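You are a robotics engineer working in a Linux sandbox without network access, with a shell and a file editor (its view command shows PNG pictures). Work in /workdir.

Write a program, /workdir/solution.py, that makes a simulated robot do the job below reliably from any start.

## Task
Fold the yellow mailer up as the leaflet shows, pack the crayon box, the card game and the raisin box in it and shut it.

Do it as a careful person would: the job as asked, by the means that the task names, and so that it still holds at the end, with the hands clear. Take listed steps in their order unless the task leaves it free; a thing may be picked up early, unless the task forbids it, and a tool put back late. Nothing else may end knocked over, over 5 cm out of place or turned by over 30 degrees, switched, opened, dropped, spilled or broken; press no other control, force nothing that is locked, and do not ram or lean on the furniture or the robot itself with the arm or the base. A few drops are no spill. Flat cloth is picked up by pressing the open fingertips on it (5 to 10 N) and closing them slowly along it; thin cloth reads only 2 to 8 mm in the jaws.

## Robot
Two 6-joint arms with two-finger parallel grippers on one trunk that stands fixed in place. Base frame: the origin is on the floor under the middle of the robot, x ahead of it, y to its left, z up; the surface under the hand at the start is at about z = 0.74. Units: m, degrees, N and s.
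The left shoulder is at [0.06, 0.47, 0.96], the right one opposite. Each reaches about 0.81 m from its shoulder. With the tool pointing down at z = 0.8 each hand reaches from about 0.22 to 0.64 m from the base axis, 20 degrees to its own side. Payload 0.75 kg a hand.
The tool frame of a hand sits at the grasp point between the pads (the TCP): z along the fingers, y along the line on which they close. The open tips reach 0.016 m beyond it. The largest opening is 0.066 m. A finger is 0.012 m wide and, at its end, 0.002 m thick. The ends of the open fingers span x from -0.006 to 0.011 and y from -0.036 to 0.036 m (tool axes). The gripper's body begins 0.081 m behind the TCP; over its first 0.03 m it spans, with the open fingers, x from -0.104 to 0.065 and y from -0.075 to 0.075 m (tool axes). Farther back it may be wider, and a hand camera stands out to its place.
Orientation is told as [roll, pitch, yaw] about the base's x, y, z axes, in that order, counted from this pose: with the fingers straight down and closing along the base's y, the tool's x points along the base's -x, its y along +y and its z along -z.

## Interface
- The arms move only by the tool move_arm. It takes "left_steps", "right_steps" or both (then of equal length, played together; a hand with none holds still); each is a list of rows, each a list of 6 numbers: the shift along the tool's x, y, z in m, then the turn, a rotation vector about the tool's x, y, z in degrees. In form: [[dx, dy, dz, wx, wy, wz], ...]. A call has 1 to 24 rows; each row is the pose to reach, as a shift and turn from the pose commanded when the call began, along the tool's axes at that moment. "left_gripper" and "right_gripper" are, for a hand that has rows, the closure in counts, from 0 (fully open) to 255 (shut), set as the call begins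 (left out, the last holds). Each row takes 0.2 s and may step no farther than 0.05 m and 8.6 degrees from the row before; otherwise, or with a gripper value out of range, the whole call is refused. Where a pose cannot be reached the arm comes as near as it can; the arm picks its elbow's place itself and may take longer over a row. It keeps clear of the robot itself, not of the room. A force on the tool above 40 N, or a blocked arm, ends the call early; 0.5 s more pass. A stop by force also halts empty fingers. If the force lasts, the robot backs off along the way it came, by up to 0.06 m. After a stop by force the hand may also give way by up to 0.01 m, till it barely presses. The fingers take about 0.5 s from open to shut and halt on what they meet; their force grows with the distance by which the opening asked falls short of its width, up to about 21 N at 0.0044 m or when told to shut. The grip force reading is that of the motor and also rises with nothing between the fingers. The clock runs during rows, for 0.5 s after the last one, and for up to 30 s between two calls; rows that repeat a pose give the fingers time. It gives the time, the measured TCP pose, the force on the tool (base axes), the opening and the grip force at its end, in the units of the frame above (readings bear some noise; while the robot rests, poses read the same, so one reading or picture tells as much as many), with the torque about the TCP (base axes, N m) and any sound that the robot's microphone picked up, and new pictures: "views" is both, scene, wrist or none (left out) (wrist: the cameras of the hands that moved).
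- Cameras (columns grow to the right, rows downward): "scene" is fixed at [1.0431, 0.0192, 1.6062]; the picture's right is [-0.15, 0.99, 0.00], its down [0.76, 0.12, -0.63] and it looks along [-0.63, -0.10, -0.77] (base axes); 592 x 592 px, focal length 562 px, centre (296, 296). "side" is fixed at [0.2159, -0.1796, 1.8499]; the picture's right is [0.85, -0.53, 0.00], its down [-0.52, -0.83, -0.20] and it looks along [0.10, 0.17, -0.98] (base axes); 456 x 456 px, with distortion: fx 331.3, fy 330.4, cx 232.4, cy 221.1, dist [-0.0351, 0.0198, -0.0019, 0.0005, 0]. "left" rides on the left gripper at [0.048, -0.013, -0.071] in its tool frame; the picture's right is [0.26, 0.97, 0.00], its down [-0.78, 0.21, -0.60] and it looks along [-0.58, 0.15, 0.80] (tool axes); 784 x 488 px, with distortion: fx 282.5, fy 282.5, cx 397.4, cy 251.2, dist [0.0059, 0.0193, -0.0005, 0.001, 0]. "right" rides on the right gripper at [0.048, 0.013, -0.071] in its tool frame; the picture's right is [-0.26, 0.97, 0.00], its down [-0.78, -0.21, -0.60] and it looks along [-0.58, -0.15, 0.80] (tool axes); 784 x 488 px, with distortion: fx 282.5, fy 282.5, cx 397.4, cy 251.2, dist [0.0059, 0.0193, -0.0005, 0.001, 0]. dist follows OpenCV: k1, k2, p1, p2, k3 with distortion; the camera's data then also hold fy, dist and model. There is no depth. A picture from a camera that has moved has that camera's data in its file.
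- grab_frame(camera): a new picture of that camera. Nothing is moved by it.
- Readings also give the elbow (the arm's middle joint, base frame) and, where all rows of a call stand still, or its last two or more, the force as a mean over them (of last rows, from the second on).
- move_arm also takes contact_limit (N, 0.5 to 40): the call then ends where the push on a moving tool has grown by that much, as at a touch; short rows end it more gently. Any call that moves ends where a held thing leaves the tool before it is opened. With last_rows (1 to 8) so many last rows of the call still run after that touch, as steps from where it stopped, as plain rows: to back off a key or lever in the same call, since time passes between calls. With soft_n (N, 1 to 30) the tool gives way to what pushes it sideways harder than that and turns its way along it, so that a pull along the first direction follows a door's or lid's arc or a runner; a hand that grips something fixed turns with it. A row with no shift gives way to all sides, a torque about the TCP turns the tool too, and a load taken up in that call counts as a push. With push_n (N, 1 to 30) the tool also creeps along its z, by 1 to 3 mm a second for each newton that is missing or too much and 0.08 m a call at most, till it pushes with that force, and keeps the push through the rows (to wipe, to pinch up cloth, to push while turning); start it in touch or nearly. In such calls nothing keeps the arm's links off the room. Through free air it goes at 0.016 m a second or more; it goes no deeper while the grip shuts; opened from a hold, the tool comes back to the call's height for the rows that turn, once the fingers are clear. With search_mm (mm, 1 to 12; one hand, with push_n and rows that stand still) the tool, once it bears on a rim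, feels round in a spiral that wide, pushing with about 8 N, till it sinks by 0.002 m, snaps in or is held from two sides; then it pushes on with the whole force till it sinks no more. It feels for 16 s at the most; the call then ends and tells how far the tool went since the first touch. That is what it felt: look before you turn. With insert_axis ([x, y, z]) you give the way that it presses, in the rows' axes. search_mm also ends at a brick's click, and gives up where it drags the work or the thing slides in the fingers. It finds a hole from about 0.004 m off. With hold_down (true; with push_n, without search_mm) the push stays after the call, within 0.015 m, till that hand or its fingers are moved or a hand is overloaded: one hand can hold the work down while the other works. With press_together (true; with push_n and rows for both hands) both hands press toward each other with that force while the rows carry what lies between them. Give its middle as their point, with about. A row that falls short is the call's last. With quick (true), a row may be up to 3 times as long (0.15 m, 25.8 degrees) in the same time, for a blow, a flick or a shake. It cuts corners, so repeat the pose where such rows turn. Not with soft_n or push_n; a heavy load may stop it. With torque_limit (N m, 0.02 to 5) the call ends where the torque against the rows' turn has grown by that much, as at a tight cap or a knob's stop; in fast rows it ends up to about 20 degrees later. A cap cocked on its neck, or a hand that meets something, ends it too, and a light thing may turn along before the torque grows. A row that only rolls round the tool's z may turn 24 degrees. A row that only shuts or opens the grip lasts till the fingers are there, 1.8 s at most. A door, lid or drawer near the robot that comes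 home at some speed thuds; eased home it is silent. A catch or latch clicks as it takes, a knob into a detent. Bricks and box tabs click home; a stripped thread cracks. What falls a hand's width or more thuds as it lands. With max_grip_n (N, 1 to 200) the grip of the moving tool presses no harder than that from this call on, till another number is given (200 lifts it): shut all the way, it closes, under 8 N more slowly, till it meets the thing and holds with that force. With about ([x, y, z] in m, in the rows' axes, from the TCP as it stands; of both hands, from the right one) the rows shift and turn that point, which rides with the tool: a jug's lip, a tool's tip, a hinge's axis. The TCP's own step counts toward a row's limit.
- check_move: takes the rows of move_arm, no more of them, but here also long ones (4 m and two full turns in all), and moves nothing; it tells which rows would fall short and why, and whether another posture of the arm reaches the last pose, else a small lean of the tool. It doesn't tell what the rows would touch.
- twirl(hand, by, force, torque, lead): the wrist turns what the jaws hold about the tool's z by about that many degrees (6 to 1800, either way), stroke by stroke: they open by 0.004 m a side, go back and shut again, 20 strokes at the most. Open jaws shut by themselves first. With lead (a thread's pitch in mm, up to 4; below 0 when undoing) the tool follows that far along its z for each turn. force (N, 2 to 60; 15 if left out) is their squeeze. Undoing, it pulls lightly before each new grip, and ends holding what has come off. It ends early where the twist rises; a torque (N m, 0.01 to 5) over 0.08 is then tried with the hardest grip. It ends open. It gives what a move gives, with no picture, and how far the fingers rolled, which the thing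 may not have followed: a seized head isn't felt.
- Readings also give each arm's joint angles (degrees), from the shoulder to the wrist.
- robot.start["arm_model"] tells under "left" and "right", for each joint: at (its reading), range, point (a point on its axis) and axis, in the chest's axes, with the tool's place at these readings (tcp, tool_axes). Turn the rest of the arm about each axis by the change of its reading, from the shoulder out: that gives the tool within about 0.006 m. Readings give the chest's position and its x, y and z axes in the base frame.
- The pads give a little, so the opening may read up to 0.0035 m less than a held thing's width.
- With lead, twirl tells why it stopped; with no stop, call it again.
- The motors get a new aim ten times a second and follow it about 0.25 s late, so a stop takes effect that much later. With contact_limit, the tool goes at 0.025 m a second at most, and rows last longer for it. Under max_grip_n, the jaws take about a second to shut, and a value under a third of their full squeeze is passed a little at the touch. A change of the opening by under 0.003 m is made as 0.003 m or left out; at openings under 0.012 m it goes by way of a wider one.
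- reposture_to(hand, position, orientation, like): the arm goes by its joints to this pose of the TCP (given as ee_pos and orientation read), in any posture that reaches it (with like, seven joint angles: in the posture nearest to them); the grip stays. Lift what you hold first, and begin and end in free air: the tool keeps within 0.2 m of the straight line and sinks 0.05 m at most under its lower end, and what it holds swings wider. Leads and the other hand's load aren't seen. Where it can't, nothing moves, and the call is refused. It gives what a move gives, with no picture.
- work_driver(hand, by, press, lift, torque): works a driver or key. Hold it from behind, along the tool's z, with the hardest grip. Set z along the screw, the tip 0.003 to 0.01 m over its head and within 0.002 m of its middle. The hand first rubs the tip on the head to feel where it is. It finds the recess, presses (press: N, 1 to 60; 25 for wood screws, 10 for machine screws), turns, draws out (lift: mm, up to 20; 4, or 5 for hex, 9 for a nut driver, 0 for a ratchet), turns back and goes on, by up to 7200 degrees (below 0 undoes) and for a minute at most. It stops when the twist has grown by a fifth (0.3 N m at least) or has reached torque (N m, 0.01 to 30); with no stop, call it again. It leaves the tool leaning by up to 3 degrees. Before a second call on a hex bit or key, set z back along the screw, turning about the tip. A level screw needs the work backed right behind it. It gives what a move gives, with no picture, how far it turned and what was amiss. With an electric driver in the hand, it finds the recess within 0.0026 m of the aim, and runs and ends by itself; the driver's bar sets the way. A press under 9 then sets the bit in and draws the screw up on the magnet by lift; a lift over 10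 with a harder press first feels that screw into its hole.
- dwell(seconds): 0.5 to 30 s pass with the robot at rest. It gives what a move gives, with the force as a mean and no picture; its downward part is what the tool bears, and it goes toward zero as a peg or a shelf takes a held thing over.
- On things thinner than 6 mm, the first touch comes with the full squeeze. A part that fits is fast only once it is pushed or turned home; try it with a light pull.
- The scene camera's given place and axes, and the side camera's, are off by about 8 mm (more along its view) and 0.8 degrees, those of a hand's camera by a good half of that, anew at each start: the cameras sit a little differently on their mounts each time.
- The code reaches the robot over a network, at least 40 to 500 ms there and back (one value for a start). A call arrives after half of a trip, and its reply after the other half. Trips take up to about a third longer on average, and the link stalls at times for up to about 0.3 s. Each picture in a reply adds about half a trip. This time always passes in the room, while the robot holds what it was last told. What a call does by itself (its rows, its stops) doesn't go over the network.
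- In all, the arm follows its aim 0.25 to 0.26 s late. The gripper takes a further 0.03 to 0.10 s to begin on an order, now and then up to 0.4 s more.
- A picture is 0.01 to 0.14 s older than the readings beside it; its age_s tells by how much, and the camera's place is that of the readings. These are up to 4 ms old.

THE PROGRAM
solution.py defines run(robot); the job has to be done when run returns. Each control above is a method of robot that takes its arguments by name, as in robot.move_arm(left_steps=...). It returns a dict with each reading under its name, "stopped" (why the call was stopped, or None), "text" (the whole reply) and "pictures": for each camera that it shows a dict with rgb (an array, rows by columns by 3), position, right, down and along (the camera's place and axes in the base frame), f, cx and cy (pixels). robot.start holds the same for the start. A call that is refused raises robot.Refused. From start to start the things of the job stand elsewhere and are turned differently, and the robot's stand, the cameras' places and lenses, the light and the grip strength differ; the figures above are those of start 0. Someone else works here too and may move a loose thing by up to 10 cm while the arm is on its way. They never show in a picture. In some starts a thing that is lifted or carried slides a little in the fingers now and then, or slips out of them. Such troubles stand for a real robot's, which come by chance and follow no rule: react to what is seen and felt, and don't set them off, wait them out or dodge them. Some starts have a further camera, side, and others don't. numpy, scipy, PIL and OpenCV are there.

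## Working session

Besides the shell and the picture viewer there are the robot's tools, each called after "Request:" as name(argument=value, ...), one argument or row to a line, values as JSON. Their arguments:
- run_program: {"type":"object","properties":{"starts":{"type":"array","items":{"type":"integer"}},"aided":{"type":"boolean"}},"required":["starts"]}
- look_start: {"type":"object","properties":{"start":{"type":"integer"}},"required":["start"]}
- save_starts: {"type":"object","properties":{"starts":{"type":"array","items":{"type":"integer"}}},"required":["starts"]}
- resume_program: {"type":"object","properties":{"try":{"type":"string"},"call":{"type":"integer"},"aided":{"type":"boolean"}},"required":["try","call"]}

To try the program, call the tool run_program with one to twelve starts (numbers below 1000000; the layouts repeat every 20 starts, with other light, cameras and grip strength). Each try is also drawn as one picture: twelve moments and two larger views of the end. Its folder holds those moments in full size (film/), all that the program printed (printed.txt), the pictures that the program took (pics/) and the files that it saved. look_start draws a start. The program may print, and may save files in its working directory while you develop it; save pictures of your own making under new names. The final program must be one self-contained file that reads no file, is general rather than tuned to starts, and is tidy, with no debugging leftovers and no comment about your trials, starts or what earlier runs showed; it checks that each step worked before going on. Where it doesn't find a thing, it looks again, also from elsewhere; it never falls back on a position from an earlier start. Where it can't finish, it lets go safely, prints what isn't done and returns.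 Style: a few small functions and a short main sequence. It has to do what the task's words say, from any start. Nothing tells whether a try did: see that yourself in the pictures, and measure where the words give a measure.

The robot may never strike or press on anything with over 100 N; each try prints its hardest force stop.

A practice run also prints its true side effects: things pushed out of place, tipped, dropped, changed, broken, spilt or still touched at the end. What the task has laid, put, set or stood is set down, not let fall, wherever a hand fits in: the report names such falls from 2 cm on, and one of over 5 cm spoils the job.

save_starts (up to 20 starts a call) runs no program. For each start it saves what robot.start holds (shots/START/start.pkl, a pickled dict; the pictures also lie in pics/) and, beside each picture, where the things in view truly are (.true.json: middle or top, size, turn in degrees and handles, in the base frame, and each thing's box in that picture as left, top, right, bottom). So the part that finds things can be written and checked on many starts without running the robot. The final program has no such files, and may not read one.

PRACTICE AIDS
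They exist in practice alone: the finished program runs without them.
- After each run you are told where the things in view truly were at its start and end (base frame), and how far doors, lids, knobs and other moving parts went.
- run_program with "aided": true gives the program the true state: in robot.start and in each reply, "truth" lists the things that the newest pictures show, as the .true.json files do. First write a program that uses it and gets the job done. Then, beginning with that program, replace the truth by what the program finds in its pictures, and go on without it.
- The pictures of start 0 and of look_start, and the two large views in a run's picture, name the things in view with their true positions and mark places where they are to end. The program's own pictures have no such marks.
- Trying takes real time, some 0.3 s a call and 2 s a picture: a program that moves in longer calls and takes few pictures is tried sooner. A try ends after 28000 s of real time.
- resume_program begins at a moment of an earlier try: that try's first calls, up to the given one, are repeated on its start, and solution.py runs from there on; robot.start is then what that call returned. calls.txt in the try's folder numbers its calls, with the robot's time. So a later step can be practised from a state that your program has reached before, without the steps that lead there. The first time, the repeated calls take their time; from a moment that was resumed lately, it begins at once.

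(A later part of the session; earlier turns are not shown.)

```bash
cd /workdir; cat src/p4_job.py src/p5_move.py
```

```text
# ---------------------------------------------------------------- the robot at the table

# Posts to look from: x, y, z, heading, lean and roll.
LOOKOUT = (0.28, -0.24, 1.0, 90, 40, -15)
SURVEY = [LOOKOUT, (0.42, -0.14, 0.84, 110, 40, 0), (0.30, -0.14, 0.84, 30, 10, -100),
          (0.42, -0.17, 0.85, 120, 45, 90), (0.30, -0.15, 0.84, 85, 30, 90),
          (0.29, -0.15, 0.87, 10, 20, -20), (0.36, -0.14, 0.84, 60, 5, 130),
          (0.33, -0.2, 0.92, 80, 25, 75), LOOKOUT]
SEARCH = [(0.38, -0.38, 1.0, 0, 0, 0), (0.40, -0.24, 1.0, 0, 0, 0), (0.36, -0.30, 1.0, 90, 0, 180),
          (0.48, -0.42, 0.95, 0, 15, 0)]


class Hand:
    """One hand at work on the mailer."""

    def __init__(self, job, name):
        self.job, self.arms, self.name = job, job.arms, name
        self.mirror = np.array([-SIDE[name], 1, 1])
        self.bearing = 0

    @property
    def other(self):
        return self.job.hands[OTHER[self.name]]

    def at(self):
        return self.arms.at(self.name)

    def goal(self):
        return self.arms.goal(self.name)

    def opening(self):
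        return self.arms.opening(self.name)

    def folds(self, **angles):
        return {crease_of(self.name, crease): angle for crease, angle in angles.items()}

    def angle(self, crease):
        return self.job.box[crease_of(self.name, crease)]

    def panel(self, on='base', **angles):
        frames = panel_frames({**self.job.box, **self.folds(**angles)})[0]
        return frames[crease_of(self.name, on)] @ pose([0, 0, -HALF_CARD])

    def local(self, point):
        return apply(inv(self.panel()), point) * self.mirror * 1e3

    def spot(self, p, on, **angles):
        """Where a point of the flat blank comes to when its panel is folded."""
        return self.local(apply(self.panel(on, **angles), self.mirror * p / 1e3))

    def tip(self, p, lean=0, tilt=0, turn=0, finger=0, head=0, on='base', **angles):
        """The pose with a fingertip at p on a panel; lean is to the side and tilt to the front."""
        m = self.mirror[0]
        R = rot('z', head) @ rot('x', tilt) @ rot('y', lean) @ rot('z', turn) @ ACROSS
        T = pose(self.mirror * p / 1e3, np.diag(self.mirror) @ R @ np.diag([1, m, 1]))
        return self.panel(on, **angles) @ T @ pose(-FINGERTIP - [0, m * finger / 1e3, 0])

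    def hold_on(self, on):
        """Gives the pose that the hand comes to if it follows the panel which it has pinched."""
        grip = inv(self.panel(on)) @ self.at()
        return lambda **angles: self.panel(on, **angles) @ grip

    def post(self, x, y, z, heading, lean, roll):
        m = self.mirror[0]
        return pose([x, m * y, z], aim(m * heading, lean, m * roll))

    def move(self, way, push=(0, 0, 0), grip=None, **options):
        """Moves with this push, which the other hand answers if it holds the mailer."""
        force = self.panel()[:3, :3] @ (self.mirror * push)
        ways, pushes, other = {self.name: way}, {self.name: force}, self.other
        if other.bearing and not options.get('free'):
            ways[other.name], pushes[other.name] = other.goal(), (*-force[:2], -other.bearing)
        return self.arms.move(ways, None if grip is None else {self.name: grip}, pushes, **options)

    def press_on(self, way, *push_and_grip, **options):
        """A move in which the card may come between the fingers and leave them again."""
        for _ in range(3):
            with suppress(Slip):
                return self.move(way, *push_and_grip, **options)

    def fly(self, way, grip=None, **options):
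        return self.arms.fly({self.name: way}, grip=None if grip is None else {self.name: grip},
                             **options)

    def jaws(self, opening, **options):
        self.arms.jaws(self.name, opening, **options)

    def gate(self, T):
        """A pose beside the mailer from which T is reached straight, where the wrist can turn."""
        (x, y, z), side = T[:3, 3], SIDE[self.name]
        out = max(0, min(0.19 + side * self.job.box['y'], 0.22) - side * y)
        back = np.clip(x - 0.25, 0, 0.8 * out)
        return pose([-back, side * out, max(0, TABLE + 0.125 - z)]) @ T

    def approach(self, T, grip):
        self.fly(self.gate(T), grip, max_grip_n=200)
        self.move(T, free=True)

    def pinch(self, what):
        self.jaws(0)
        if not 0.8 < self.opening() < 4.5:
            raise Mishap(f'the fingers missed {what}')

    def lag(self):
        return (self.at() - self.goal())[:3, 3] * 1e3

    def check_free(self, most_lag):
        if np.linalg.norm(self.lag()) > most_lag:
            raise Mishap('the fingers are caught')

    def release(self):
        self.bearing = 0
        self.jaws(30)
        self.move(self.at() @ pose([0, 0, -0.05]))

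    def bear(self, force):
        self.move(self.at(), (0, 0, -force))
        self.bearing = force

    def withdraw(self):
        """Lets go and draws the hand out of the mailer's way."""
        self.bearing, T = 0, self.at()
        rise = max(0, TABLE + 0.125 - T[2, 3])
        out = T @ pose([0, 0, -rise / 2])
        up = raised(out, rise + T[2, 3] - out[2, 3])
        if np.allclose(self.gate(up), T, atol=0.005) or T[2, 3] > TABLE + 0.22:
            return
        if 0.8 < self.opening() < 12:
            self.move(T, grip=self.opening() + 26, rest=2)
        self.move([T, out, up, self.gate(up)], step=20)


class Job:
    """The robot, and what it knows of the things on the table."""

    def __init__(self, robot):
        self.arms = Arms(robot)
        self.hands = {name: Hand(self, name) for name in HANDS}
        self.fixed = [camera for camera in robot.start['pictures'] if camera not in HANDS]
        self.errors = {camera: np.zeros(12 if camera in HANDS else 6)
                       for camera in (*HANDS, *self.fixed)}
        self.box, self.leaflet, self.views = None, None, []
        self.site = np.array([0.30, 0, -90])  # where the blank is worked on: x, y and yaw
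        self.cartons, self.packed, self.locked = {}, {}, {}

    @property
    def floor(self):
        return self.box['z'] - HALF_CARD

    @property
    def place(self):
        return np.array([self.box['x'], self.box['y'], self.box['yaw']])

    @place.setter
    def place(self, place):
        self.box.update(zip(('x', 'y', 'yaw'), place))

    def views_in(self, reply):
        return [View(camera, picture, self.arms.joints(camera) if camera in HANDS else None,
                     self.errors) for camera, picture in reply['pictures'].items()]

    def views_from(self, post):
        ways = {name: hand.post(*post) for name, hand in self.hands.items() if not hand.bearing}
        with suppress(Slip):
            return self.views_in(self.arms.fly(ways, views='wrist'))
        return self.views_in(self.arms.fly(ways, views='wrist'))

    def fixed_views(self):
        return [view for camera in self.fixed
                for view in self.views_in(self.arms.call('grab_frame', camera=camera))]

    def survey(self):
        """Learns the errors of the arms and cameras by looking at the flat blank from all sides."""
        for _ in range(3):
            views = [view for post in SURVEY for view in self.views_from(post)]
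            first, last = find_blank(views[:2]), find_blank(views[-2:])
            if not (first and last) or np.hypot(first['x'] - last['x'], first['y'] - last['y']) < 0.012:
                break
        self.views = views + self.fixed_views()
        box = find_blank(self.views)
        if box is None:
            raise Failure('the mailer is nowhere to be seen')
        self.box = fit_outline(self.views, box, dict(x=20, y=20, z=2, yaw=5), self.errors,
                               list(self.errors), (30, 20, 12, 8, 5, 3, 3))
        for hand, arm in self.arms.arm.items():
            arm.offset = self.errors[hand][6:]
        self.leaflet = find_leaflet(self.views)

    def look(self, expected=()):
        """Finds the mailer again and measures the creases that are expected to have changed."""
        self.views = self.views_from(LOOKOUT) + self.fixed_views()
        loose = [crease for crease in CREASES if crease not in self.locked]
        box = match_silhouette(self.views, {**self.box, **self.locked},
                               {crease: expected[crease] for crease in expected if crease in loose})
        spread = {crease: 10 if crease in expected else 3 for crease in loose
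                  if crease in expected or abs(box[crease]) > 5}
        self.box = fit_outline(self.views, box, dict(spread, x=10, y=10, yaw=4), self.errors)

    def withdraw(self, but=None):
        for hand in sorted(self.hands.values(), key=lambda hand: hand.bearing) * 2:
            if hand is not but:
                with suppress(Mishap):
                    hand.withdraw()

    def attempt(self, what, action, done, expected=(), tries=4, keeper=None):
        """Does a step, looks at the outcome and repeats the step until it has worked.

        The keeper is a hand that keeps its hold from one try to the next.
        """
        for _ in range(tries):
            if done():
                return
            try:
                action()
            except Mishap as mishap:
                print(f'{what}: {mishap}')
            holding = keeper and keeper.bearing and keeper.opening() > 0.8 and not done()
            self.withdraw(keeper if holding else None)
            self.look(expected)
        if not done():
            raise Failure(f'{what} did not work')


# ---------------------------------------------------------------- moving cartons

HAND_CORNERS = np.array([(x, s * y, z) for xs, y, z in (
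    ((-6, 11), 36, 16), ((-18, 18), 45, -14), ((-27, 27), 57, -55), ((-35, 35), 75, -81),
    ((-35, 35), 75, -111), ((-104, -70), 23, -81), ((-104,), 23, -125), ((65,), 25, -64),
    ((-35, 35), 35, -235)) for x in xs for s in (-1, 0, 1)]) / 1e3
TURNING_ROOM = 285
PACKING_GRIPS = [(0, 17, 0), (180, 17, 0)]
OTHER_GRIPS = [(flip, tilt, lean) for lean in (0, 12, -12) for tilt in (5, 17, 30, 42)
               for flip in (0, 180)]


def gripping(place, grip):
    """The hand's pose round a carton, its jaws on the long sides."""
    flip, tilt, lean = grip
    R = rot('z', flip - 90) @ rot('y', lean) @ rot('x', tilt) @ ACROSS
    return place @ pose([0, 0, 0.007 + 0.0004 * abs(lean)], R) @ pose([-0.0025, 0, -0.016])


def heights_around(job, name):
    """How high all but this carton stands over each cell of the table."""
    heights = np.cumsum(job.leaflet, 0) * CELL * 1.2
    heights[CELLS[..., 0] < 0.175] = 0.095
    for panel, T in panel_frames(job.box)[0].items():
        corners = apply(T, CORNERS[panel])
        outline = np.column_stack(cell_of(corners)[::-1])
        heights = np.maximum(heights, cv2.fillPoly(0 * heights, [outline], corners[:, 2].max() - TABLE))
    for other, place in job.cartons.items():
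        heights = np.maximum(heights, 0.018 * carton_cells(other, place) * (other != name))
    return job.floor + grown(heights, 0.01)


def usable_grips(hand, place, grips, heights):
    """Those of the grips for which the arm has reach and the hand has room at this place."""
    def usable(T):
        corners = apply(T, HAND_CORNERS)
        postures = [ik(hand.name, raised(T, dz)) for dz in (-0.015, 0.08)]
        return ((corners[:, 2] > heights[cell_of(corners)]).all()
                and all(within_limits(q, 8) and q[4] > 18 for q in postures))

    return [grip for grip in grips if usable(gripping(place, grip))]


def locate(job, name):
    """Finds a carton on the table, looking from further posts if need be."""
    place = find_carton(job.views, name, job.floor)
    for post in SEARCH:
        if place is None:
            place = find_carton(job.views_from(post) + job.fixed_views(), name, job.floor)
    if place is None:
        raise Failure(f'the {name} is nowhere to be seen')
    job.cartons[name] = place
    return job.hands['left' if place[1, 3] > 0 else 'right']


def check_hold(hand, name):
    if abs(hand.opening() + 1 - CARTONS[name].size[1] * 1e3) > 3.5:
        raise Slip(f'the {name} is not in the fingers')


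def pick_up(hand, name, grips):
    """Closes in on a carton by sight and lifts it; gives the grip that was used."""
    job = hand.job
    for height in (0.08, 0.03, 0):
        place = job.cartons[name]
        grips = usable_grips(hand, place, grips, heights_around(job, name))[:1]
        if not grips:
            raise Mishap(f'there is no room to grip the {name}')
        T = gripping(place, grips[0])
        if height:
            reply = hand.fly(raised(T, height), 66, views='wrist')
            seen = find_carton(job.views_in(reply), name, job.floor)
            if seen is None or np.linalg.norm((seen - place)[:3, 3]) > height / 2:
                raise Mishap(f'the {name} is not where it was')
            job.cartons[name] = seen @ pose([0, 0, 0], rot('z', 180 * (seen[:, 0] @ place[:, 0] < 0)))
    hand.move([raised(T, 0.02), T], step=12)
    hand.jaws(0, rest=5, max_grip_n=8)
    hand.move(raised(T, 0.04), step=20)
    check_hold(hand, name)
    return grips[0]


def set_down(hand, name, T):
    check_hold(hand, name)
    hand.move([raised(T, 0.012), raised(T, -0.002)], step=12)
    hand.jaws(CARTONS[name].size[1] * 1e3 + 7, rest=3)
    hand.move(raised(T, 0.035), step=20)


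def carry(hand, name, grips, deliver):
    """Picks a carton up and delivers it; if that is cut short, the carton is laid back."""
    grip = pick_up(hand, name, grips)
    try:
        if hand.angle('back') > 30:  # the wrist needs room to turn beside the upright lid
            out = max(0, TURNING_ROOM - hand.local(hand.goal()[:3, 3])[0]) / 1e3
            hand.move(pose([0, SIDE[hand.name] * out, 0]) @ hand.goal(), rest=0)
        deliver(grip)
    except Mishap:
        check_hold(hand, name)
        T = gripping(hand.job.cartons[name], grip)
        hand.withdraw()
        hand.fly(raised(T, 0.04))
        set_down(hand, name, T)
        raise


def park(hand, name, keep_off):
    """Lays a carton down at the side, off these cells."""
    job = hand.job
    heights = heights_around(job, name)
    taken = grown((heights > job.floor + 0.001) | keep_off | work_cells(job), 0.02) > 0
    places = [pose([x, SIDE[hand.name] * y, job.floor], rot('z', yaw))
              for x in np.arange(0.27, 0.53, 0.025) for y in np.arange(0.28, 0.44, 0.025)
              for yaw in range(0, 360, 45)]
    places.sort(key=lambda place: np.abs((place - job.cartons[name]) * [0.03, 0, 0, 1]).sum())

    def deliver(grip):
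        for place in places:
            if (not taken[carton_cells(name, place)].any() and usable_grips(hand, place, [grip], heights)
                    and usable_grips(hand, place, PACKING_GRIPS, grown(heights, 0.015))):
                hand.fly(raised(gripping(place, grip), 0.04))
                set_down(hand, name, gripping(place, grip))
                job.cartons[name] = place
                return
        raise Mishap(f'there is no free place for the {name}')

    carry(hand, name, PACKING_GRIPS + OTHER_GRIPS, deliver)


def clear_away(job, cells):
    """Parks the cartons that lie on these cells."""
    for name in CARTONS:
        def is_clear():
            seen = find_carton(job.views, name, job.floor)
            if seen is not None:
                job.cartons[name] = seen
            return not cells[carton_cells(name, job.cartons[name])].any()

        job.attempt(f'clearing the {name} away', lambda: park(locate(job, name), name, cells), is_clear, tries=5)


def look_inside(hand):
    hand.approach(hand.tip((190, -20, 105), 0, 17), 66)
    reply = hand.move(hand.tip((10, -5, 105), 0, 17), free=True, views='wrist')
    hand.withdraw()
    return hand.job.views_in(reply)


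def is_inside(job, place):
    return (np.abs(axes_of(place[:3, 3], *job.place)) < (0.075, 0.04)).all()


def is_packed(job, name):
    place = find_carton(job.views, name, job.floor)
    if place is not None and not is_inside(job, place):
        return False
    tops = [(u, 0, 0.003 + 0.018 * level + CARTONS[name].size[2])
            for u in (-0.033, 0.033) for level in range(len(job.packed) + 1)]
    for hand in job.hands.values():
        view, = look_inside(hand)
        score, place = max((fit_label(view, name, top) for top in apply(hand.panel(), tops)),
                           key=lambda fit: fit[0])
        if score > (0.6 if is_inside(job, job.cartons[name]) else 0.88):
            job.packed[name] = place
            return True
    return False


def pack(job, name):
    """Lays a carton into the tray, on the side where the pile is lower."""
    hand = locate(job, name)
    if not usable_grips(hand, job.cartons[name], PACKING_GRIPS, heights_around(job, name)):
        park(hand, name, work_cells(job))

    def seat(u, v, z):
        return hand.panel() @ pose(hand.mirror * (u, v, z) / 1e3, rot('z', 90))

    def pile(u):
        cells = carton_cells(name, seat(u, 4, 0))
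        return 3 + 18 * sum(cells[carton_cells(*packed)].any() for packed in job.packed.items())

    def way(*points):
        return [gripping(seat(*point), PACKING_GRIPS[0]) for point in points]

    def deliver(_):
        u = min((33, -33), key=pile)
        hand.fly(way((TURNING_ROOM, -30, 45)))
        hand.move(way((215, -20, 45), (170, -20, 85), (u, -15, 85), (u, 2, 75)), free=True)
        set_down(hand, name, *way((u, 4, pile(u))))
        job.cartons[name] = seat(u, 4, pile(u))
        hand.move(way((u, -5, 85), (190, -20, 110)))

    carry(hand, name, PACKING_GRIPS, deliver)


# ---------------------------------------------------------------- laying the blank out

TRAY_SITE = np.array([0.40, 0, -90])


def places_between(start, end, part=1.0, count=5):
    change = np.r_[end[:2] - start[:2], wrap(end[2] - start[2])]
    return start + np.linspace(0, part, count)[:, None] * change


def swept_cells(start, end):
    return grown(np.any([blank_cells(*place) for place in places_between(start, end, 1, 15)], 0), 0.015) > 0


def work_cells(job):
    """The cells that the mailer and the hands need during the folding."""
    u, v = axes_of(CELLS, *job.site)
    return (np.abs(u) < 0.265) & (v < 0.32)


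def choose_site(job):
    """The place nearest to the middle at which the blank can be turned clear of the leaflet."""
    leaflet = CELLS[grown(job.leaflet, 0.005) > 0]

    def cost(site):
        turning = places_between(np.r_[site[:2], job.box['yaw']], site)[4 - 4 * must_swivel(job, site):]
        overlap = max((panel_at((leaflet - [x, y, 0]) @ rot('z', yaw)) >= 0).sum() for x, y, yaw in turning)
        return overlap + (((site - job.site) / [0.015, 0.04, 6])**2).sum()

    sites = job.site - np.outer(range(6), [0.005, 0, 0])
    return min(sites, key=cost)


def must_swivel(job, goal):
    return abs(wrap(goal[2] - job.box['yaw'])) > 30


def drag_tracks(job, goal):
    """For each hand, the track of the spot of the blank by which it is best dragged toward goal."""
    inside = cv2.erode((COVER.T >= 0).astype('u1'), np.ones((35, 35)))[::15, ::15]
    spots = np.array([(u * 15 - 300, v * 15 - 300, 3) for u, v in np.argwhere(inside)]) / 1e3
    turn = abs(wrap(goal[2] - job.box['yaw']))
    for part in np.array([1, 0.75, 0.5, 0.3]) * min(1, 55 / max(turn, 1)):
        way = places_between(job.place, goal, part)
        tracks = np.array([apply(pose([x, y, job.floor], rot('z', yaw)), spots) for x, y, yaw in way])
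        x, y, cost = tracks[..., 0], tracks[..., 1], {}
        for hand in HANDS:
            far = np.linalg.norm((tracks - shoulder(hand))[..., :2], axis=-1)
            cost[hand] = ((x - 0.33)**2 + (y - 0.15 * SIDE[hand])**2
                          + ((far > 0.58) | (x < 0.255) | (x > 0.48))).max(0)
        total = cost['left'][:, None] + cost['right'] + ((y[:, :, None] - y[:, None]).min(0) < 0.17)
        if total.min() < 1:
            return way[-1], dict(zip(HANDS, tracks.swapaxes(0, 1)[list(np.unravel_index(total.argmin(), total.shape))]))
    raise Mishap('the blank is out of reach')


def drag(job, goal):
    """Drags the blank toward goal with a fingertip of each hand."""
    def pressing(hand, point):
        x, y, _ = point - shoulder(hand)
        return pose(point, aim(np.degrees(np.arctan2(y, x)), 15, -90 * SIDE[hand])) @ pose(-FINGERTIP)

    end, tracks = drag_tracks(job, goal)
    ways = {hand: [pressing(hand, point) for point in track] for hand, track in tracks.items()}
    pulls = {hand: track[-1] - track[0] for hand, track in tracks.items()}
    job.arms.fly({hand: raised(way[0], 0.025) for hand, way in ways.items()},
                 grip=dict.fromkeys(HANDS, 0), max_grip_n=200)
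    job.arms.move({hand: raised(way[0], -0.006) for hand, way in ways.items()}, step=12)
    felt = {hand: (job.arms.at(hand) - way[0])[2, 3] for hand, way in ways.items()}
    job.arms.move({hand: [raised(T, felt[hand]) for T in way] for hand, way in ways.items()}, step=5,
                  push={hand: 2 * pull / (np.linalg.norm(pull) + 0.005) + [0, 0, -8]
                        for hand, pull in pulls.items()})
    job.arms.move({hand: [job.arms.at(hand), raised(job.arms.at(hand), 0.03)] for hand in HANDS}, step=15)
    job.place = end


def is_at(job, goal, tolerance):
    return (np.linalg.norm((job.place - goal)[:2]) < tolerance[0]
            and abs(wrap(job.box['yaw'] - goal[2])) < tolerance[1])


def slide(job, goal, tolerance=(0.01, 3)):
    job.attempt('sliding the blank', lambda: drag(job, goal), lambda: is_at(job, goal, tolerance),
                tries=20)


def lay_out(job):
    """Brings the blank to lie square in front of the robot, with the cartons out of the way."""
    job.survey()
    for name in CARTONS:
        locate(job, name)
    job.site = choose_site(job)
    if must_swivel(job, job.site):
        middle = np.r_[job.site[:2], job.box['yaw']]
        clear_away(job, swept_cells(job.place, middle))
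        slide(job, middle, (0.04, 20))
    clear_away(job, swept_cells(job.place, job.site))
    slide(job, job.site)
    job.survey()
    clear_away(job, work_cells(job))
```

```bash
cd /workdir; cat src/p6_fold.py
```

```text
# ---------------------------------------------------------------- folding the tray

# A crease springs back by about half of its fold, and by less once it has been held a while.
SETTING_TIME = 30
Flap = namedtuple('Flap', 'root out length')
BACK_EAR = Flap((94.8, 85), np.array([1, 0]), 52.2)
FRONT_EAR = Flap((94.8, -85), np.array([1, 0]), 52.2)
FRONT_CORNER = Flap((108, -56.5), np.array([0, -1]), 62)
FRONT_END = Flap((60, -56.5), np.array([0, -1]), 64.5)
INNER_WALL = Flap((166.7, 0), np.array([1, 0]), 66)
# Grips on a back ear: the spot, the fingers' slant toward the lid and their turn.
CRANK_GRIP = ((129, 86), 35, 180)
STEADYING_GRIP = ((129, 97), 47, 0)


def hold_down(hand, u, v, lean, tilt, turn):
    T = hand.tip((u, v, 3), lean, tilt, turn)
    hand.approach(raised(T, 0.11), 0)
    hand.move([raised(T, dz) for dz in (0.02, 0.005, -0.0015)])
    hand.bear(11)


def hold_base(hand):
    hold_down(hand, 35, 20, 22, 0, 100)


def finger_at(hand, flap, r, z, lean, gap=60, side=0):
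    """The open hand with its outer fingertip r out from a flap's crease and z up."""
    p = np.r_[flap.root + r * flap.out, z]
    return hand.tip(p, lean, 0, 180, -gap / 2) if flap.out[0] else hand.tip(p, side, lean, -90, gap / 2)


def pry(hand, flap, top, lean=8, force=5, gently=False):
    """Starts a flat flap: a fingertip on the table presses against its edge and rises."""
    def edge(a, off=0):
        return finger_at(hand, flap, *flap.length * unit(a) + [off, table], lean)

    table = -3
    hand.approach(finger_at(hand, flap, flap.length + 9, 100, 18), 60)
    hand.move(raised(edge(0, 9), 0.018), free=True)
    hand.move(edge(0, 9), step=12)
    table += hand.lag()[2]
    hand.move(edge(0), -np.r_[force * flap.out, 3.5], step=4)
    for a in np.linspace(0, top, 2 + top // 14)[1:]:
        c, s = unit(a - 10)
        hand.move(edge(a), -(force if a < 42 else 2.5) * np.r_[c * flap.out, s], step=4)
    if gently:
        hand.arms.wait(8)
        top = 7
        hand.move(edge(top), -np.r_[3 * flap.out, 0], step=2)
    hand.move(edge(top, flap.length * (unit(top / 2) - unit(top))[0] + 14), step=15)


def swing(hand, flap, start, end, force, lean, over, gap=60, side=0):
    """Turns a started flap on, its edge lying on the leaning finger; gives the finger's poses."""
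    over = min(over, (flap.length * unit(start)[1] - 2) / unit(lean)[0])

    def under(a, gap=gap, side=side):
        r, z = flap.length * unit(a) - over * unit(max(90 - lean, a)) + 1.5 * unit(a - 90)
        return finger_at(hand, flap, r, z + 1.5, lean, gap, side)

    hand.approach(finger_at(hand, flap, flap.length + 8, 100, lean), 60)
    hand.move([finger_at(hand, flap, flap.length + r, z, lean) for r, z in ((8, 30), (4, 3))], step=20)
    hand.move(under(start, 60, 0), step=8)
    for part, jaws in zip(np.array_split(np.arange(end, start, -12)[::-1], 3),
                          ((60, 0), (gap, side), (gap, side))):
        c, s = unit(part[-1])
        hand.move([under(a, *jaws) for a in part], force * np.r_[-s * flap.out, c], jaws[0], step=12)
    return under


def start_back_ear(hand):
    hold_down(hand.other, 60, 35, 12, 0, 100)
    pry(hand, BACK_EAR, 40)


def fold_back_ear(hand):
    hold_down(hand.other, 72, 0, 10, 0, 100)
    under = swing(hand, BACK_EAR, hand.angle('back_ear'), 166, 1.5, 25, 14)
    hand.arms.wait(3)
    hand.move([under(a) for a in range(154, 60, -12)], step=6)


def ear_grip(hand, spot, slant, turn, wall):
    return hand.tip((*spot, 1.5), 90, 0, turn, 0, slant, 'back_ear', back=wall,
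                    back_ear=min(78 + wall / 3, 88))


def take_back_ear(hand, spot, slant, turn):
    wall = hand.angle('back')
    hand.approach(raised(ear_grip(hand, spot, slant - 18, turn, wall), 0.05), 40)
    hand.move(ear_grip(hand, spot, slant, turn, wall), step=15)
    hand.pinch('a back ear')


def crank_back(job, end):
    """Turns the back wall up by both ears, carries it to the tray's site and keeps hold of it."""
    def crank(angles, goal, push):
        ways = {name: [] for name in HANDS}
        for a, job.place in zip(np.linspace(*angles, 5), places_between(job.place, goal)):
            for name, hand in job.hands.items():
                ways[name].append(ear_grip(hand, *CRANK_GRIP, a) @ misses[name])
        job.arms.move(ways, push=dict.fromkeys(HANDS, (0, 0, push)), step=10)

    start, over = job.box['back'], max(50, job.box['back'])
    for hand in job.hands.values():
        take_back_ear(hand, *CRANK_GRIP)
    misses = {name: inv(hand.goal()) @ hand.at() for name, hand in job.hands.items()}
    # Pushing down helps only once the pinched spot has come over the crease.
    crank((start, over), job.place, 1)
    crank((over, over), TRAY_SITE, 2.5)
    crank((over, end), TRAY_SITE, -3)
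    job.box['back'] = end


def raise_back(job):
    """Creases the back wall so far that the lid stays off the table."""
    crank_back(job, 92)
    job.arms.wait(SETTING_TIME)
    job.arms.move({name: [about_back(hand, a) for a in (-15, -30, -42)]
                   for name, hand in job.hands.items()}, step=12)
    for hand in job.hands.values():
        hand.release()


def about_back(hand, angle):
    """The hand's pose, turned on about the back wall's crease."""
    axis, point = panel_frames(hand.job.box)[1]['back']
    return pose(point, from_rotvec(axis * angle)) @ pose(-point) @ hand.goal()


def start_front_ear(hand):
    hold_down(hand.other, 35, -45, 22, 0, 100)
    pry(hand, FRONT_EAR, 29)


def loosen_front(hand):
    """Lifts the stiff front wall a little, from under the root of its started ear."""
    hold_down(hand.other, -50, 5, 25, 0, 100)
    pry(hand, FRONT_CORNER, 25, 17, 4, gently=True)


def start_front(hand):
    hold_down(hand.other, 5, 10, 25, 0, 100)
    pry(hand, FRONT_END, 52, 17, 3.5)


def fold_front(hand):
    """Flattens the started ear, and folds the front wall so far over that it stays upright."""
    def behind(a):
        r, z = 50 * unit(a) + 1.5 * unit(a - 90)
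        return finger_at(hand, FRONT_END, r, z + 1.5, 15, 30, 27)

    hold_down(hand.other, -8, 38, 17, -3, 78)
    if hand.angle('front') < 45:
        hand.approach(hand.tip((132, -82, 100), 20, 0, 180), 0)
        hand.move([hand.tip((132, -82, z), 20, 0, 180) for z in (40, 20, 3, 0, 0, 40, 100)])
    swing(hand, FRONT_END, min(hand.angle('front'), 60), 96, 2.5, 15, 18, 30, 27)
    for a, force in ((110, 3.5), (125, 4), (140, 5), (154, 6)):
        hand.move(behind(a), force * np.r_[0, unit(a)[::-1]], step=4, rest=3)
    hand.arms.wait(SETTING_TIME)
    hand.move([behind(a) for a in range(148, 65, -12)], step=5)


def fold_front_ear(hand):
    """Twists a front ear in, holding it from above."""
    def grip(a, wall=88):
        return hand.tip((131, -100, 1.5), 0, 90, 90 + max(0, 5 - a), on='front_ear', front_ear=a, front=wall)

    start, wall = hand.angle('front_ear'), hand.angle('front')
    hold_base(hand.other)
    hand.approach(raised(grip(start, wall), 0.07), 40)
    hand.move([grip(a, wall) for a in np.linspace(start, max(start, 10), 4)], step=15)
    hand.pinch('the front ear')
    hand.move([grip(a) for a in np.linspace(max(start, 10), 155, 12)], turn=8)
    hand.arms.wait(SETTING_TIME)
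    hand.move([grip(a) for a in np.linspace(155, 88, 5)], turn=8)
    hand.pinch('the folded ear')
    hand.job.locked.update(hand.folds(front_ear=90))
    hand.jaws(30)


def take_front_wall(hand):
    way = [hand.tip(p, 25, tilt, -90) for p, tilt in (
        ((170, -85, 110), 10), ((10, -75, 90), 15), ((-15, -57, 76), 15), ((-15, -57, 60), 10),
        ((-15, -57, 44), 2))]
    hand.approach(way[0], 30)
    hand.move(way[1:3], free=True)
    hand.move(way[3:], step=12)
    hand.pinch('the front wall')


def leave_front_wall(hand):
    hand.bearing = 0
    hand.move(hand.at(), grip=30, rest=2)
    hand.move([hand.tip(p, 25, 15, -90) for p in ((-15, -57, 76), (10, -75, 90))], step=20)


def square_up(job):
    """Brings the tray back to its site by its front wall, if it has slid."""
    def draw(hand):
        take_front_wall(hand)
        grip, way = inv(hand.panel()) @ hand.goal(), []
        for job.place in places_between(job.place, TRAY_SITE):
            way.append(hand.panel() @ grip)
        hand.move(way, (0, 0, 1), step=8, turn=2)
        hand.move(way[-1], (0, 0, -1.5))
        leave_front_wall(hand)

    job.attempt('squaring the tray', lambda: draw(job.hands['left' if job.box['y'] > 0 else 'right']),
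                lambda: is_at(job, TRAY_SITE, (0.02, 4)))


def start_inner_wall(hand):
    hold_base(hand.other)
    pry(hand, INNER_WALL, 72)


def stand_back(hand):
    """Turns the back wall nearly upright by an ear and keeps hold of it."""
    take_back_ear(hand, *STEADYING_GRIP)
    follow = hand.hold_on('back')
    for angle, force in ((58, 2), (72, 3), (86, 4)):
        hand.move(follow(back=angle), (0, 0, -force), turn=3)
    hand.bearing = 4
    hand.job.look({'back': 86})
    if not 76 < hand.angle('back') < 90:
        raise Mishap('the back wall does not stand')


def crease_top(hand):
    """Takes a side flap between the fingers, and bends its narrow top over their tips."""
    def scoop(u, z):
        return hand.tip((u, -5, z), 50, 0, 180, -25)

    def nip(outer, top, ahead):
        u, z = (163.4, 1.5) - ahead * unit(top)
        return hand.tip((u, -5, z), 90 - top, 0, 180, on='outer', outer=outer)

    hold_down(hand.other, 40, -8, 14, 6, 0)
    hand.approach(scoop(245, 50), 50)
    hand.move(scoop(243, 12), free=True)
    hand.move(scoop(240, 5))
    hand.move([scoop(190, 6), scoop(170, 8)], (-1.5, 0, 0), step=10)
    hand.move(scoop(161, 18), (-2, 0, 1), step=5)
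    hand.move(nip(38, 2, 6), (-1, 0, 1.5), 0, rest=3)
    hand.pinch('the side flap')
    for stage in ((28, 30, 3), (16, 60, 0), (6, 90, -1.5), (0, 108, -2), (0, 124, -3)):
        hand.move(nip(*stage), (0, 0, -4), step=5, turn=5)
    hand.arms.wait(SETTING_TIME)
    hand.move([nip(12, 90, -2), nip(42, 66, -2)], (-0.5, 0, 1), step=8)
    hand.move(nip(24, 66, -2), step=5)
    hand.jaws(20)
    hand.move(hand.goal() @ pose([0, 0, -0.085]))


def astride(hand, u, z, gap=0, lean=0, turn=0, v=-8):
    """The hand over a side wall with its inner fingertip at u and z, its slim side to the lid."""
    return hand.tip((u, v - turn / 5, z), lean, np.interp(turn, (-90, -55), (0.5, 8)), turn, -gap / 2)


def wrap_side(hand, first_v, v):
    """Scoops a side wall up, takes its top between the fingers and wraps it over the ears."""
    def under(a):
        u, z = (99.8, 1.5) + 55 * unit(a)
        turn, along = (np.interp(a, (30, 88), ends) for ends in ((-90, -58), (first_v, v)))
        return astride(hand, u, z, 64, 49 - a / 10, turn, along)

    start = max(hand.angle('outer') - 16, 4)
    hand.approach(astride(hand, 205, 60, 64, 44, -90, first_v), 64)
    hand.move(astride(hand, 178, 3 + 55 * unit(start)[1], 64, 48, -90, first_v), step=15)
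    for part in np.array_split(np.linspace(start, 88, 9), 3):
        hand.move([under(a) for a in part], (-2, 0, 0.3), step=8)
    for u, z, gap, lean, turn in ((102, 75, 64, 40, -50), (70, 72, 64, 40, -46), (60, 65, 50, 28, -20),
                                  (62, 55, 42, 18, -5), (66, 40, 36, 11, 0), (70, 24, 32, 4, 0)):
        hand.press_on(astride(hand, u, z, gap, lean, turn, v), (-gap / 50, 0, -0.7), gap, step=6, turn=3)
        hand.check_free(22)


def hold_side(hand):
    hand.approach(astride(hand, 95, 90), 30)
    hand.move(astride(hand, 95, 16), step=15)
    hand.jaws(0)
    hand.bear(6)


def seat_tabs(hand):
    """Squeezes a rolled wall home, and eases the grip so that its tabs drop into their slots."""
    hand.press_on(astride(hand, 73, 6, 32), (0, 0, -1), 32, step=6, max_grip_n=200)
    hand.press_on(astride(hand, 94, 15), grip=0, rest=3)
    if hand.opening() < 11:
        hand.press_on(astride(hand, 94, 15), grip=0, rest=4, max_grip_n=4)
        hand.press_on(astride(hand, 94, 7), (0, 0, -3), step=2, rest=2)


def is_locked(hand):
    return f'{hand.name} top' in hand.job.locked


def press_top(hand):
    hand.approach(astride(hand, 93, 105), 0)
    hand.move(astride(hand, 93, 76), free=True)
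    hand.move(astride(hand, 93, 66), (0, 0, -8), step=4)


def roll_side(hand):
    """Rolls a side wall over the ears until its tabs click into the base."""
    job, keeper, clicks = hand.job, hand.other, hand.arms.clicks
    if keeper.bearing and not is_at(job, TRAY_SITE, (0.05, 12)):
        keeper.withdraw()
        job.look({'back': 50})
    if not keeper.bearing:
        square_up(job)
        (hold_side if is_locked(keeper) else stand_back)(keeper)
    if hand.angle('outer') > 80:
        press_top(hand)
    else:
        # A tray that is held by an ear only swings toward the front as it is pushed.
        wrap_side(hand, *((5, 5) if is_locked(keeper) else (-8, -13)))
        for _ in range(5):
            seat_tabs(hand)
            if job.arms.clicks > clicks or hand.opening() > 16:
                break
            if not is_locked(keeper):
                keeper.press_on([about_back(keeper, a) for a in (6, -4, 0)], (0, 0, -4), turn=1)
    if job.arms.clicks > clicks:
        job.locked.update(hand.folds(outer=90, top=81, inner=99, back_ear=90))


def crease(hand, name, action, least, expected, **others):
    """Repeats an action until the crease rests at the least angle or more."""
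    hand.job.attempt(f'folding the {crease_of(hand.name, name)}', lambda: action(hand),
                     lambda: hand.angle(name) >= least, hand.folds(**{name: expected}, **others))


def fold_tray(job):
    left, right = job.hands.values()
    for hand in (left, right):
        crease(hand, 'back_ear', start_back_ear, 10, 21)
        crease(hand, 'back_ear', fold_back_ear, 80, 89)
    job.attempt('raising the back', lambda: raise_back(job), lambda: job.box['back'] >= 30,
                {'back': 43, 'lid': 0, 'left back_ear': 88, 'right back_ear': 88})
    crease(right, 'front_ear', start_front_ear, 10, 20)
    crease(right, 'front', loosen_front, 2.5, 5, front_ear=20)
    crease(left, 'front', start_front, 12, 20)
    job.attempt('folding the front', lambda: fold_front(right), lambda: job.box['front'] >= 82,
                {'front': 87, 'left front_ear': -15, 'right front_ear': -15})
    for hand in (right, left):
        square_up(job)
        crease(hand, 'front_ear', fold_front_ear, 82, 90)
        job.attempt(f'starting the {hand.name} wall', lambda: start_inner_wall(hand),
                    lambda: hand.angle('top') + hand.angle('inner') >= 15, hand.folds(inner=26))
    for hand in (right, left):
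        square_up(job)
        job.attempt(f'creasing the {hand.name} wall', lambda: crease_top(hand),
                    lambda: hand.angle('top') + hand.angle('inner') >= 50,
                    hand.folds(outer=19, top=62, inner=10))
    for hand, keeper in ((right, left), (left, None)):
        job.attempt(f'locking the {hand.name} wall', lambda: roll_side(hand), lambda: is_locked(hand),
                    hand.folds(back=88, outer=50, top=60, inner=50), keeper=keeper)
    job.locked.update(front=89.5, back=90)
    job.look()


# ---------------------------------------------------------------- shutting the mailer

def crease_tuck(hand):
    """Rolls the tuck flap over, holding it from the side."""
    def grip(a, off=0):
        return hand.tip((55, 250, 1.5), 90, 0, 0, 0, 25, 'tuck', tuck=a, lid=0) @ pose([0, 0, -off])

    start = hand.angle('tuck')
    hand.approach(grip(start, 0.08), 30)
    hand.move(grip(start), step=20)
    hand.pinch('the tuck flap')
    hand.move([grip(a) for a in np.linspace(start, 115, 10)], (0, 0, -1), turn=6)
    hand.arms.wait(SETTING_TIME)
    hand.move([grip(a) for a in np.linspace(115, 60, 5)], turn=6)
    hand.jaws(16)
    hand.move(grip(60, 0.09))


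def crease_wing(hand):
    """Pushes a wing of the lid over, while the other hand holds the tray by its front wall."""
    def behind(a, off=2, r=44, give=0):
        lid = np.interp(a, (0, 55, 80, 107, 160), (0.8 * give, give, 0.7 * give, -1, -7)) * bool(give)
        p = hand.spot((87 + r, 178, -off), 'wing', wing=a, lid=lid)
        return hand.tip(p, 65, 0, 90, head=22 - 0.27 * a)

    # The lid gives way to the push, and more so while the wing's crease is fresh.
    keeper, give = hand.other, 11 if hand.angle('wing') < 12 else 5
    take_front_wall(keeper)
    keeper.bear(6)
    hand.approach(behind(0, 0, 110), 0)
    hand.move([behind(0, 18, 75), behind(0, 12)], free=True)
    for part in np.array_split(np.linspace(0, 160, 13)[1:], 6):
        push = 1.7 * np.r_[unit(-90 - part.mean()), 0]
        hand.move([behind(a, give=give) for a in part], push, step=10)
        hand.check_free(17)
    hand.arms.wait(SETTING_TIME)
    hand.move([behind(a) for a in np.linspace(160, 70, 7)], step=8)
    hand.move(behind(70, 70))
    leave_front_wall(keeper)


def shut_lid(hand):
    """Takes the lid's corner between the open fingers, steers the flap in and presses the lid home."""
    def fork(lid, tuck, tilt):
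        p = hand.spot((10, 272 - lid / 10, 0), 'tuck', lid=lid, tuck=tuck)
        return hand.tip(p, 28, tilt, -90, 23) @ pose([0.009, 0, 0])

    def press(lid, tilt):
        p = hand.spot((10, 196, 0), 'lid', lid=lid)
        return hand.tip(p, 28, tilt, -90, -23) @ pose([0.009, 0, 0])

    if hand.angle('lid') < 62:
        hand.approach(raised(fork(0, 55, 5), 0.04), 46)
        for stage in ((0, 55, 2), (7, 68, -3), (10, 90, -9), (12, 110, -15)):
            hand.press_on(fork(*stage), (0, 0, -2.5), step=8)
        for lid in (30, 45, 55, 61, 67):
            hand.press_on(fork(lid, 110, min(lid - 27, 37)), (0, 0.7, -1.8), step=8)
        hand.press_on(fork(68 + np.clip(hand.lag()[2], 0, 8) * 0.7, 110, 37), (0, 0.7, -1.8), step=5)
        hand.press_on(press(71, 15), (0, -0.5, -2), step=8)
    else:
        hand.approach(raised(press(60, 5), 0.02), 46)
    for lid, tilt, force, most_lag in ((80, 5, 3, 18), (90, -5, 6, 12), (90, -5, 12, 5)):
        hand.press_on(press(lid, tilt), (0, 0, -force), step=8)
        if hand.lag()[2] > most_lag:
            hand.jaws(66)
            raise Mishap('the lid does not go down')
    hand.job.locked['tuck'] = 88


def close_up(job):
    left, right = job.hands.values()
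    crease(right, 'tuck', crease_tuck, 42, 54, lid=0)
    for hand in (right, left):
        square_up(job)
        crease(hand, 'wing', crease_wing, 86, 98, lid=0)
    job.attempt('shutting the lid', lambda: shut_lid(left),
                lambda: 'tuck' in job.locked and job.box['lid'] >= 81, {'lid': 90, 'tuck': 55})


def pack_all(job):
    def pack_squarely():
        square_up(job)
        pack(job, name)

    for name in CARTONS:
        job.attempt(f'packing the {name}', pack_squarely, lambda: is_packed(job, name), tries=6)


def run(robot):
    job = Job(robot)
    stages = [('laying the blank out', lay_out), ('folding the tray', fold_tray),
              ('packing the cartons', pack_all), ('shutting the mailer', close_up)]
    for i, (_, stage) in enumerate(stages):
        try:
            stage(job)
        except (Failure, Mishap) as trouble:
            job.withdraw()
            print(f'Stopped, since {trouble}. Not done:', ', '.join(dict(stages[i:])))
            return
    print('The mailer is folded, packed and shut.')
```

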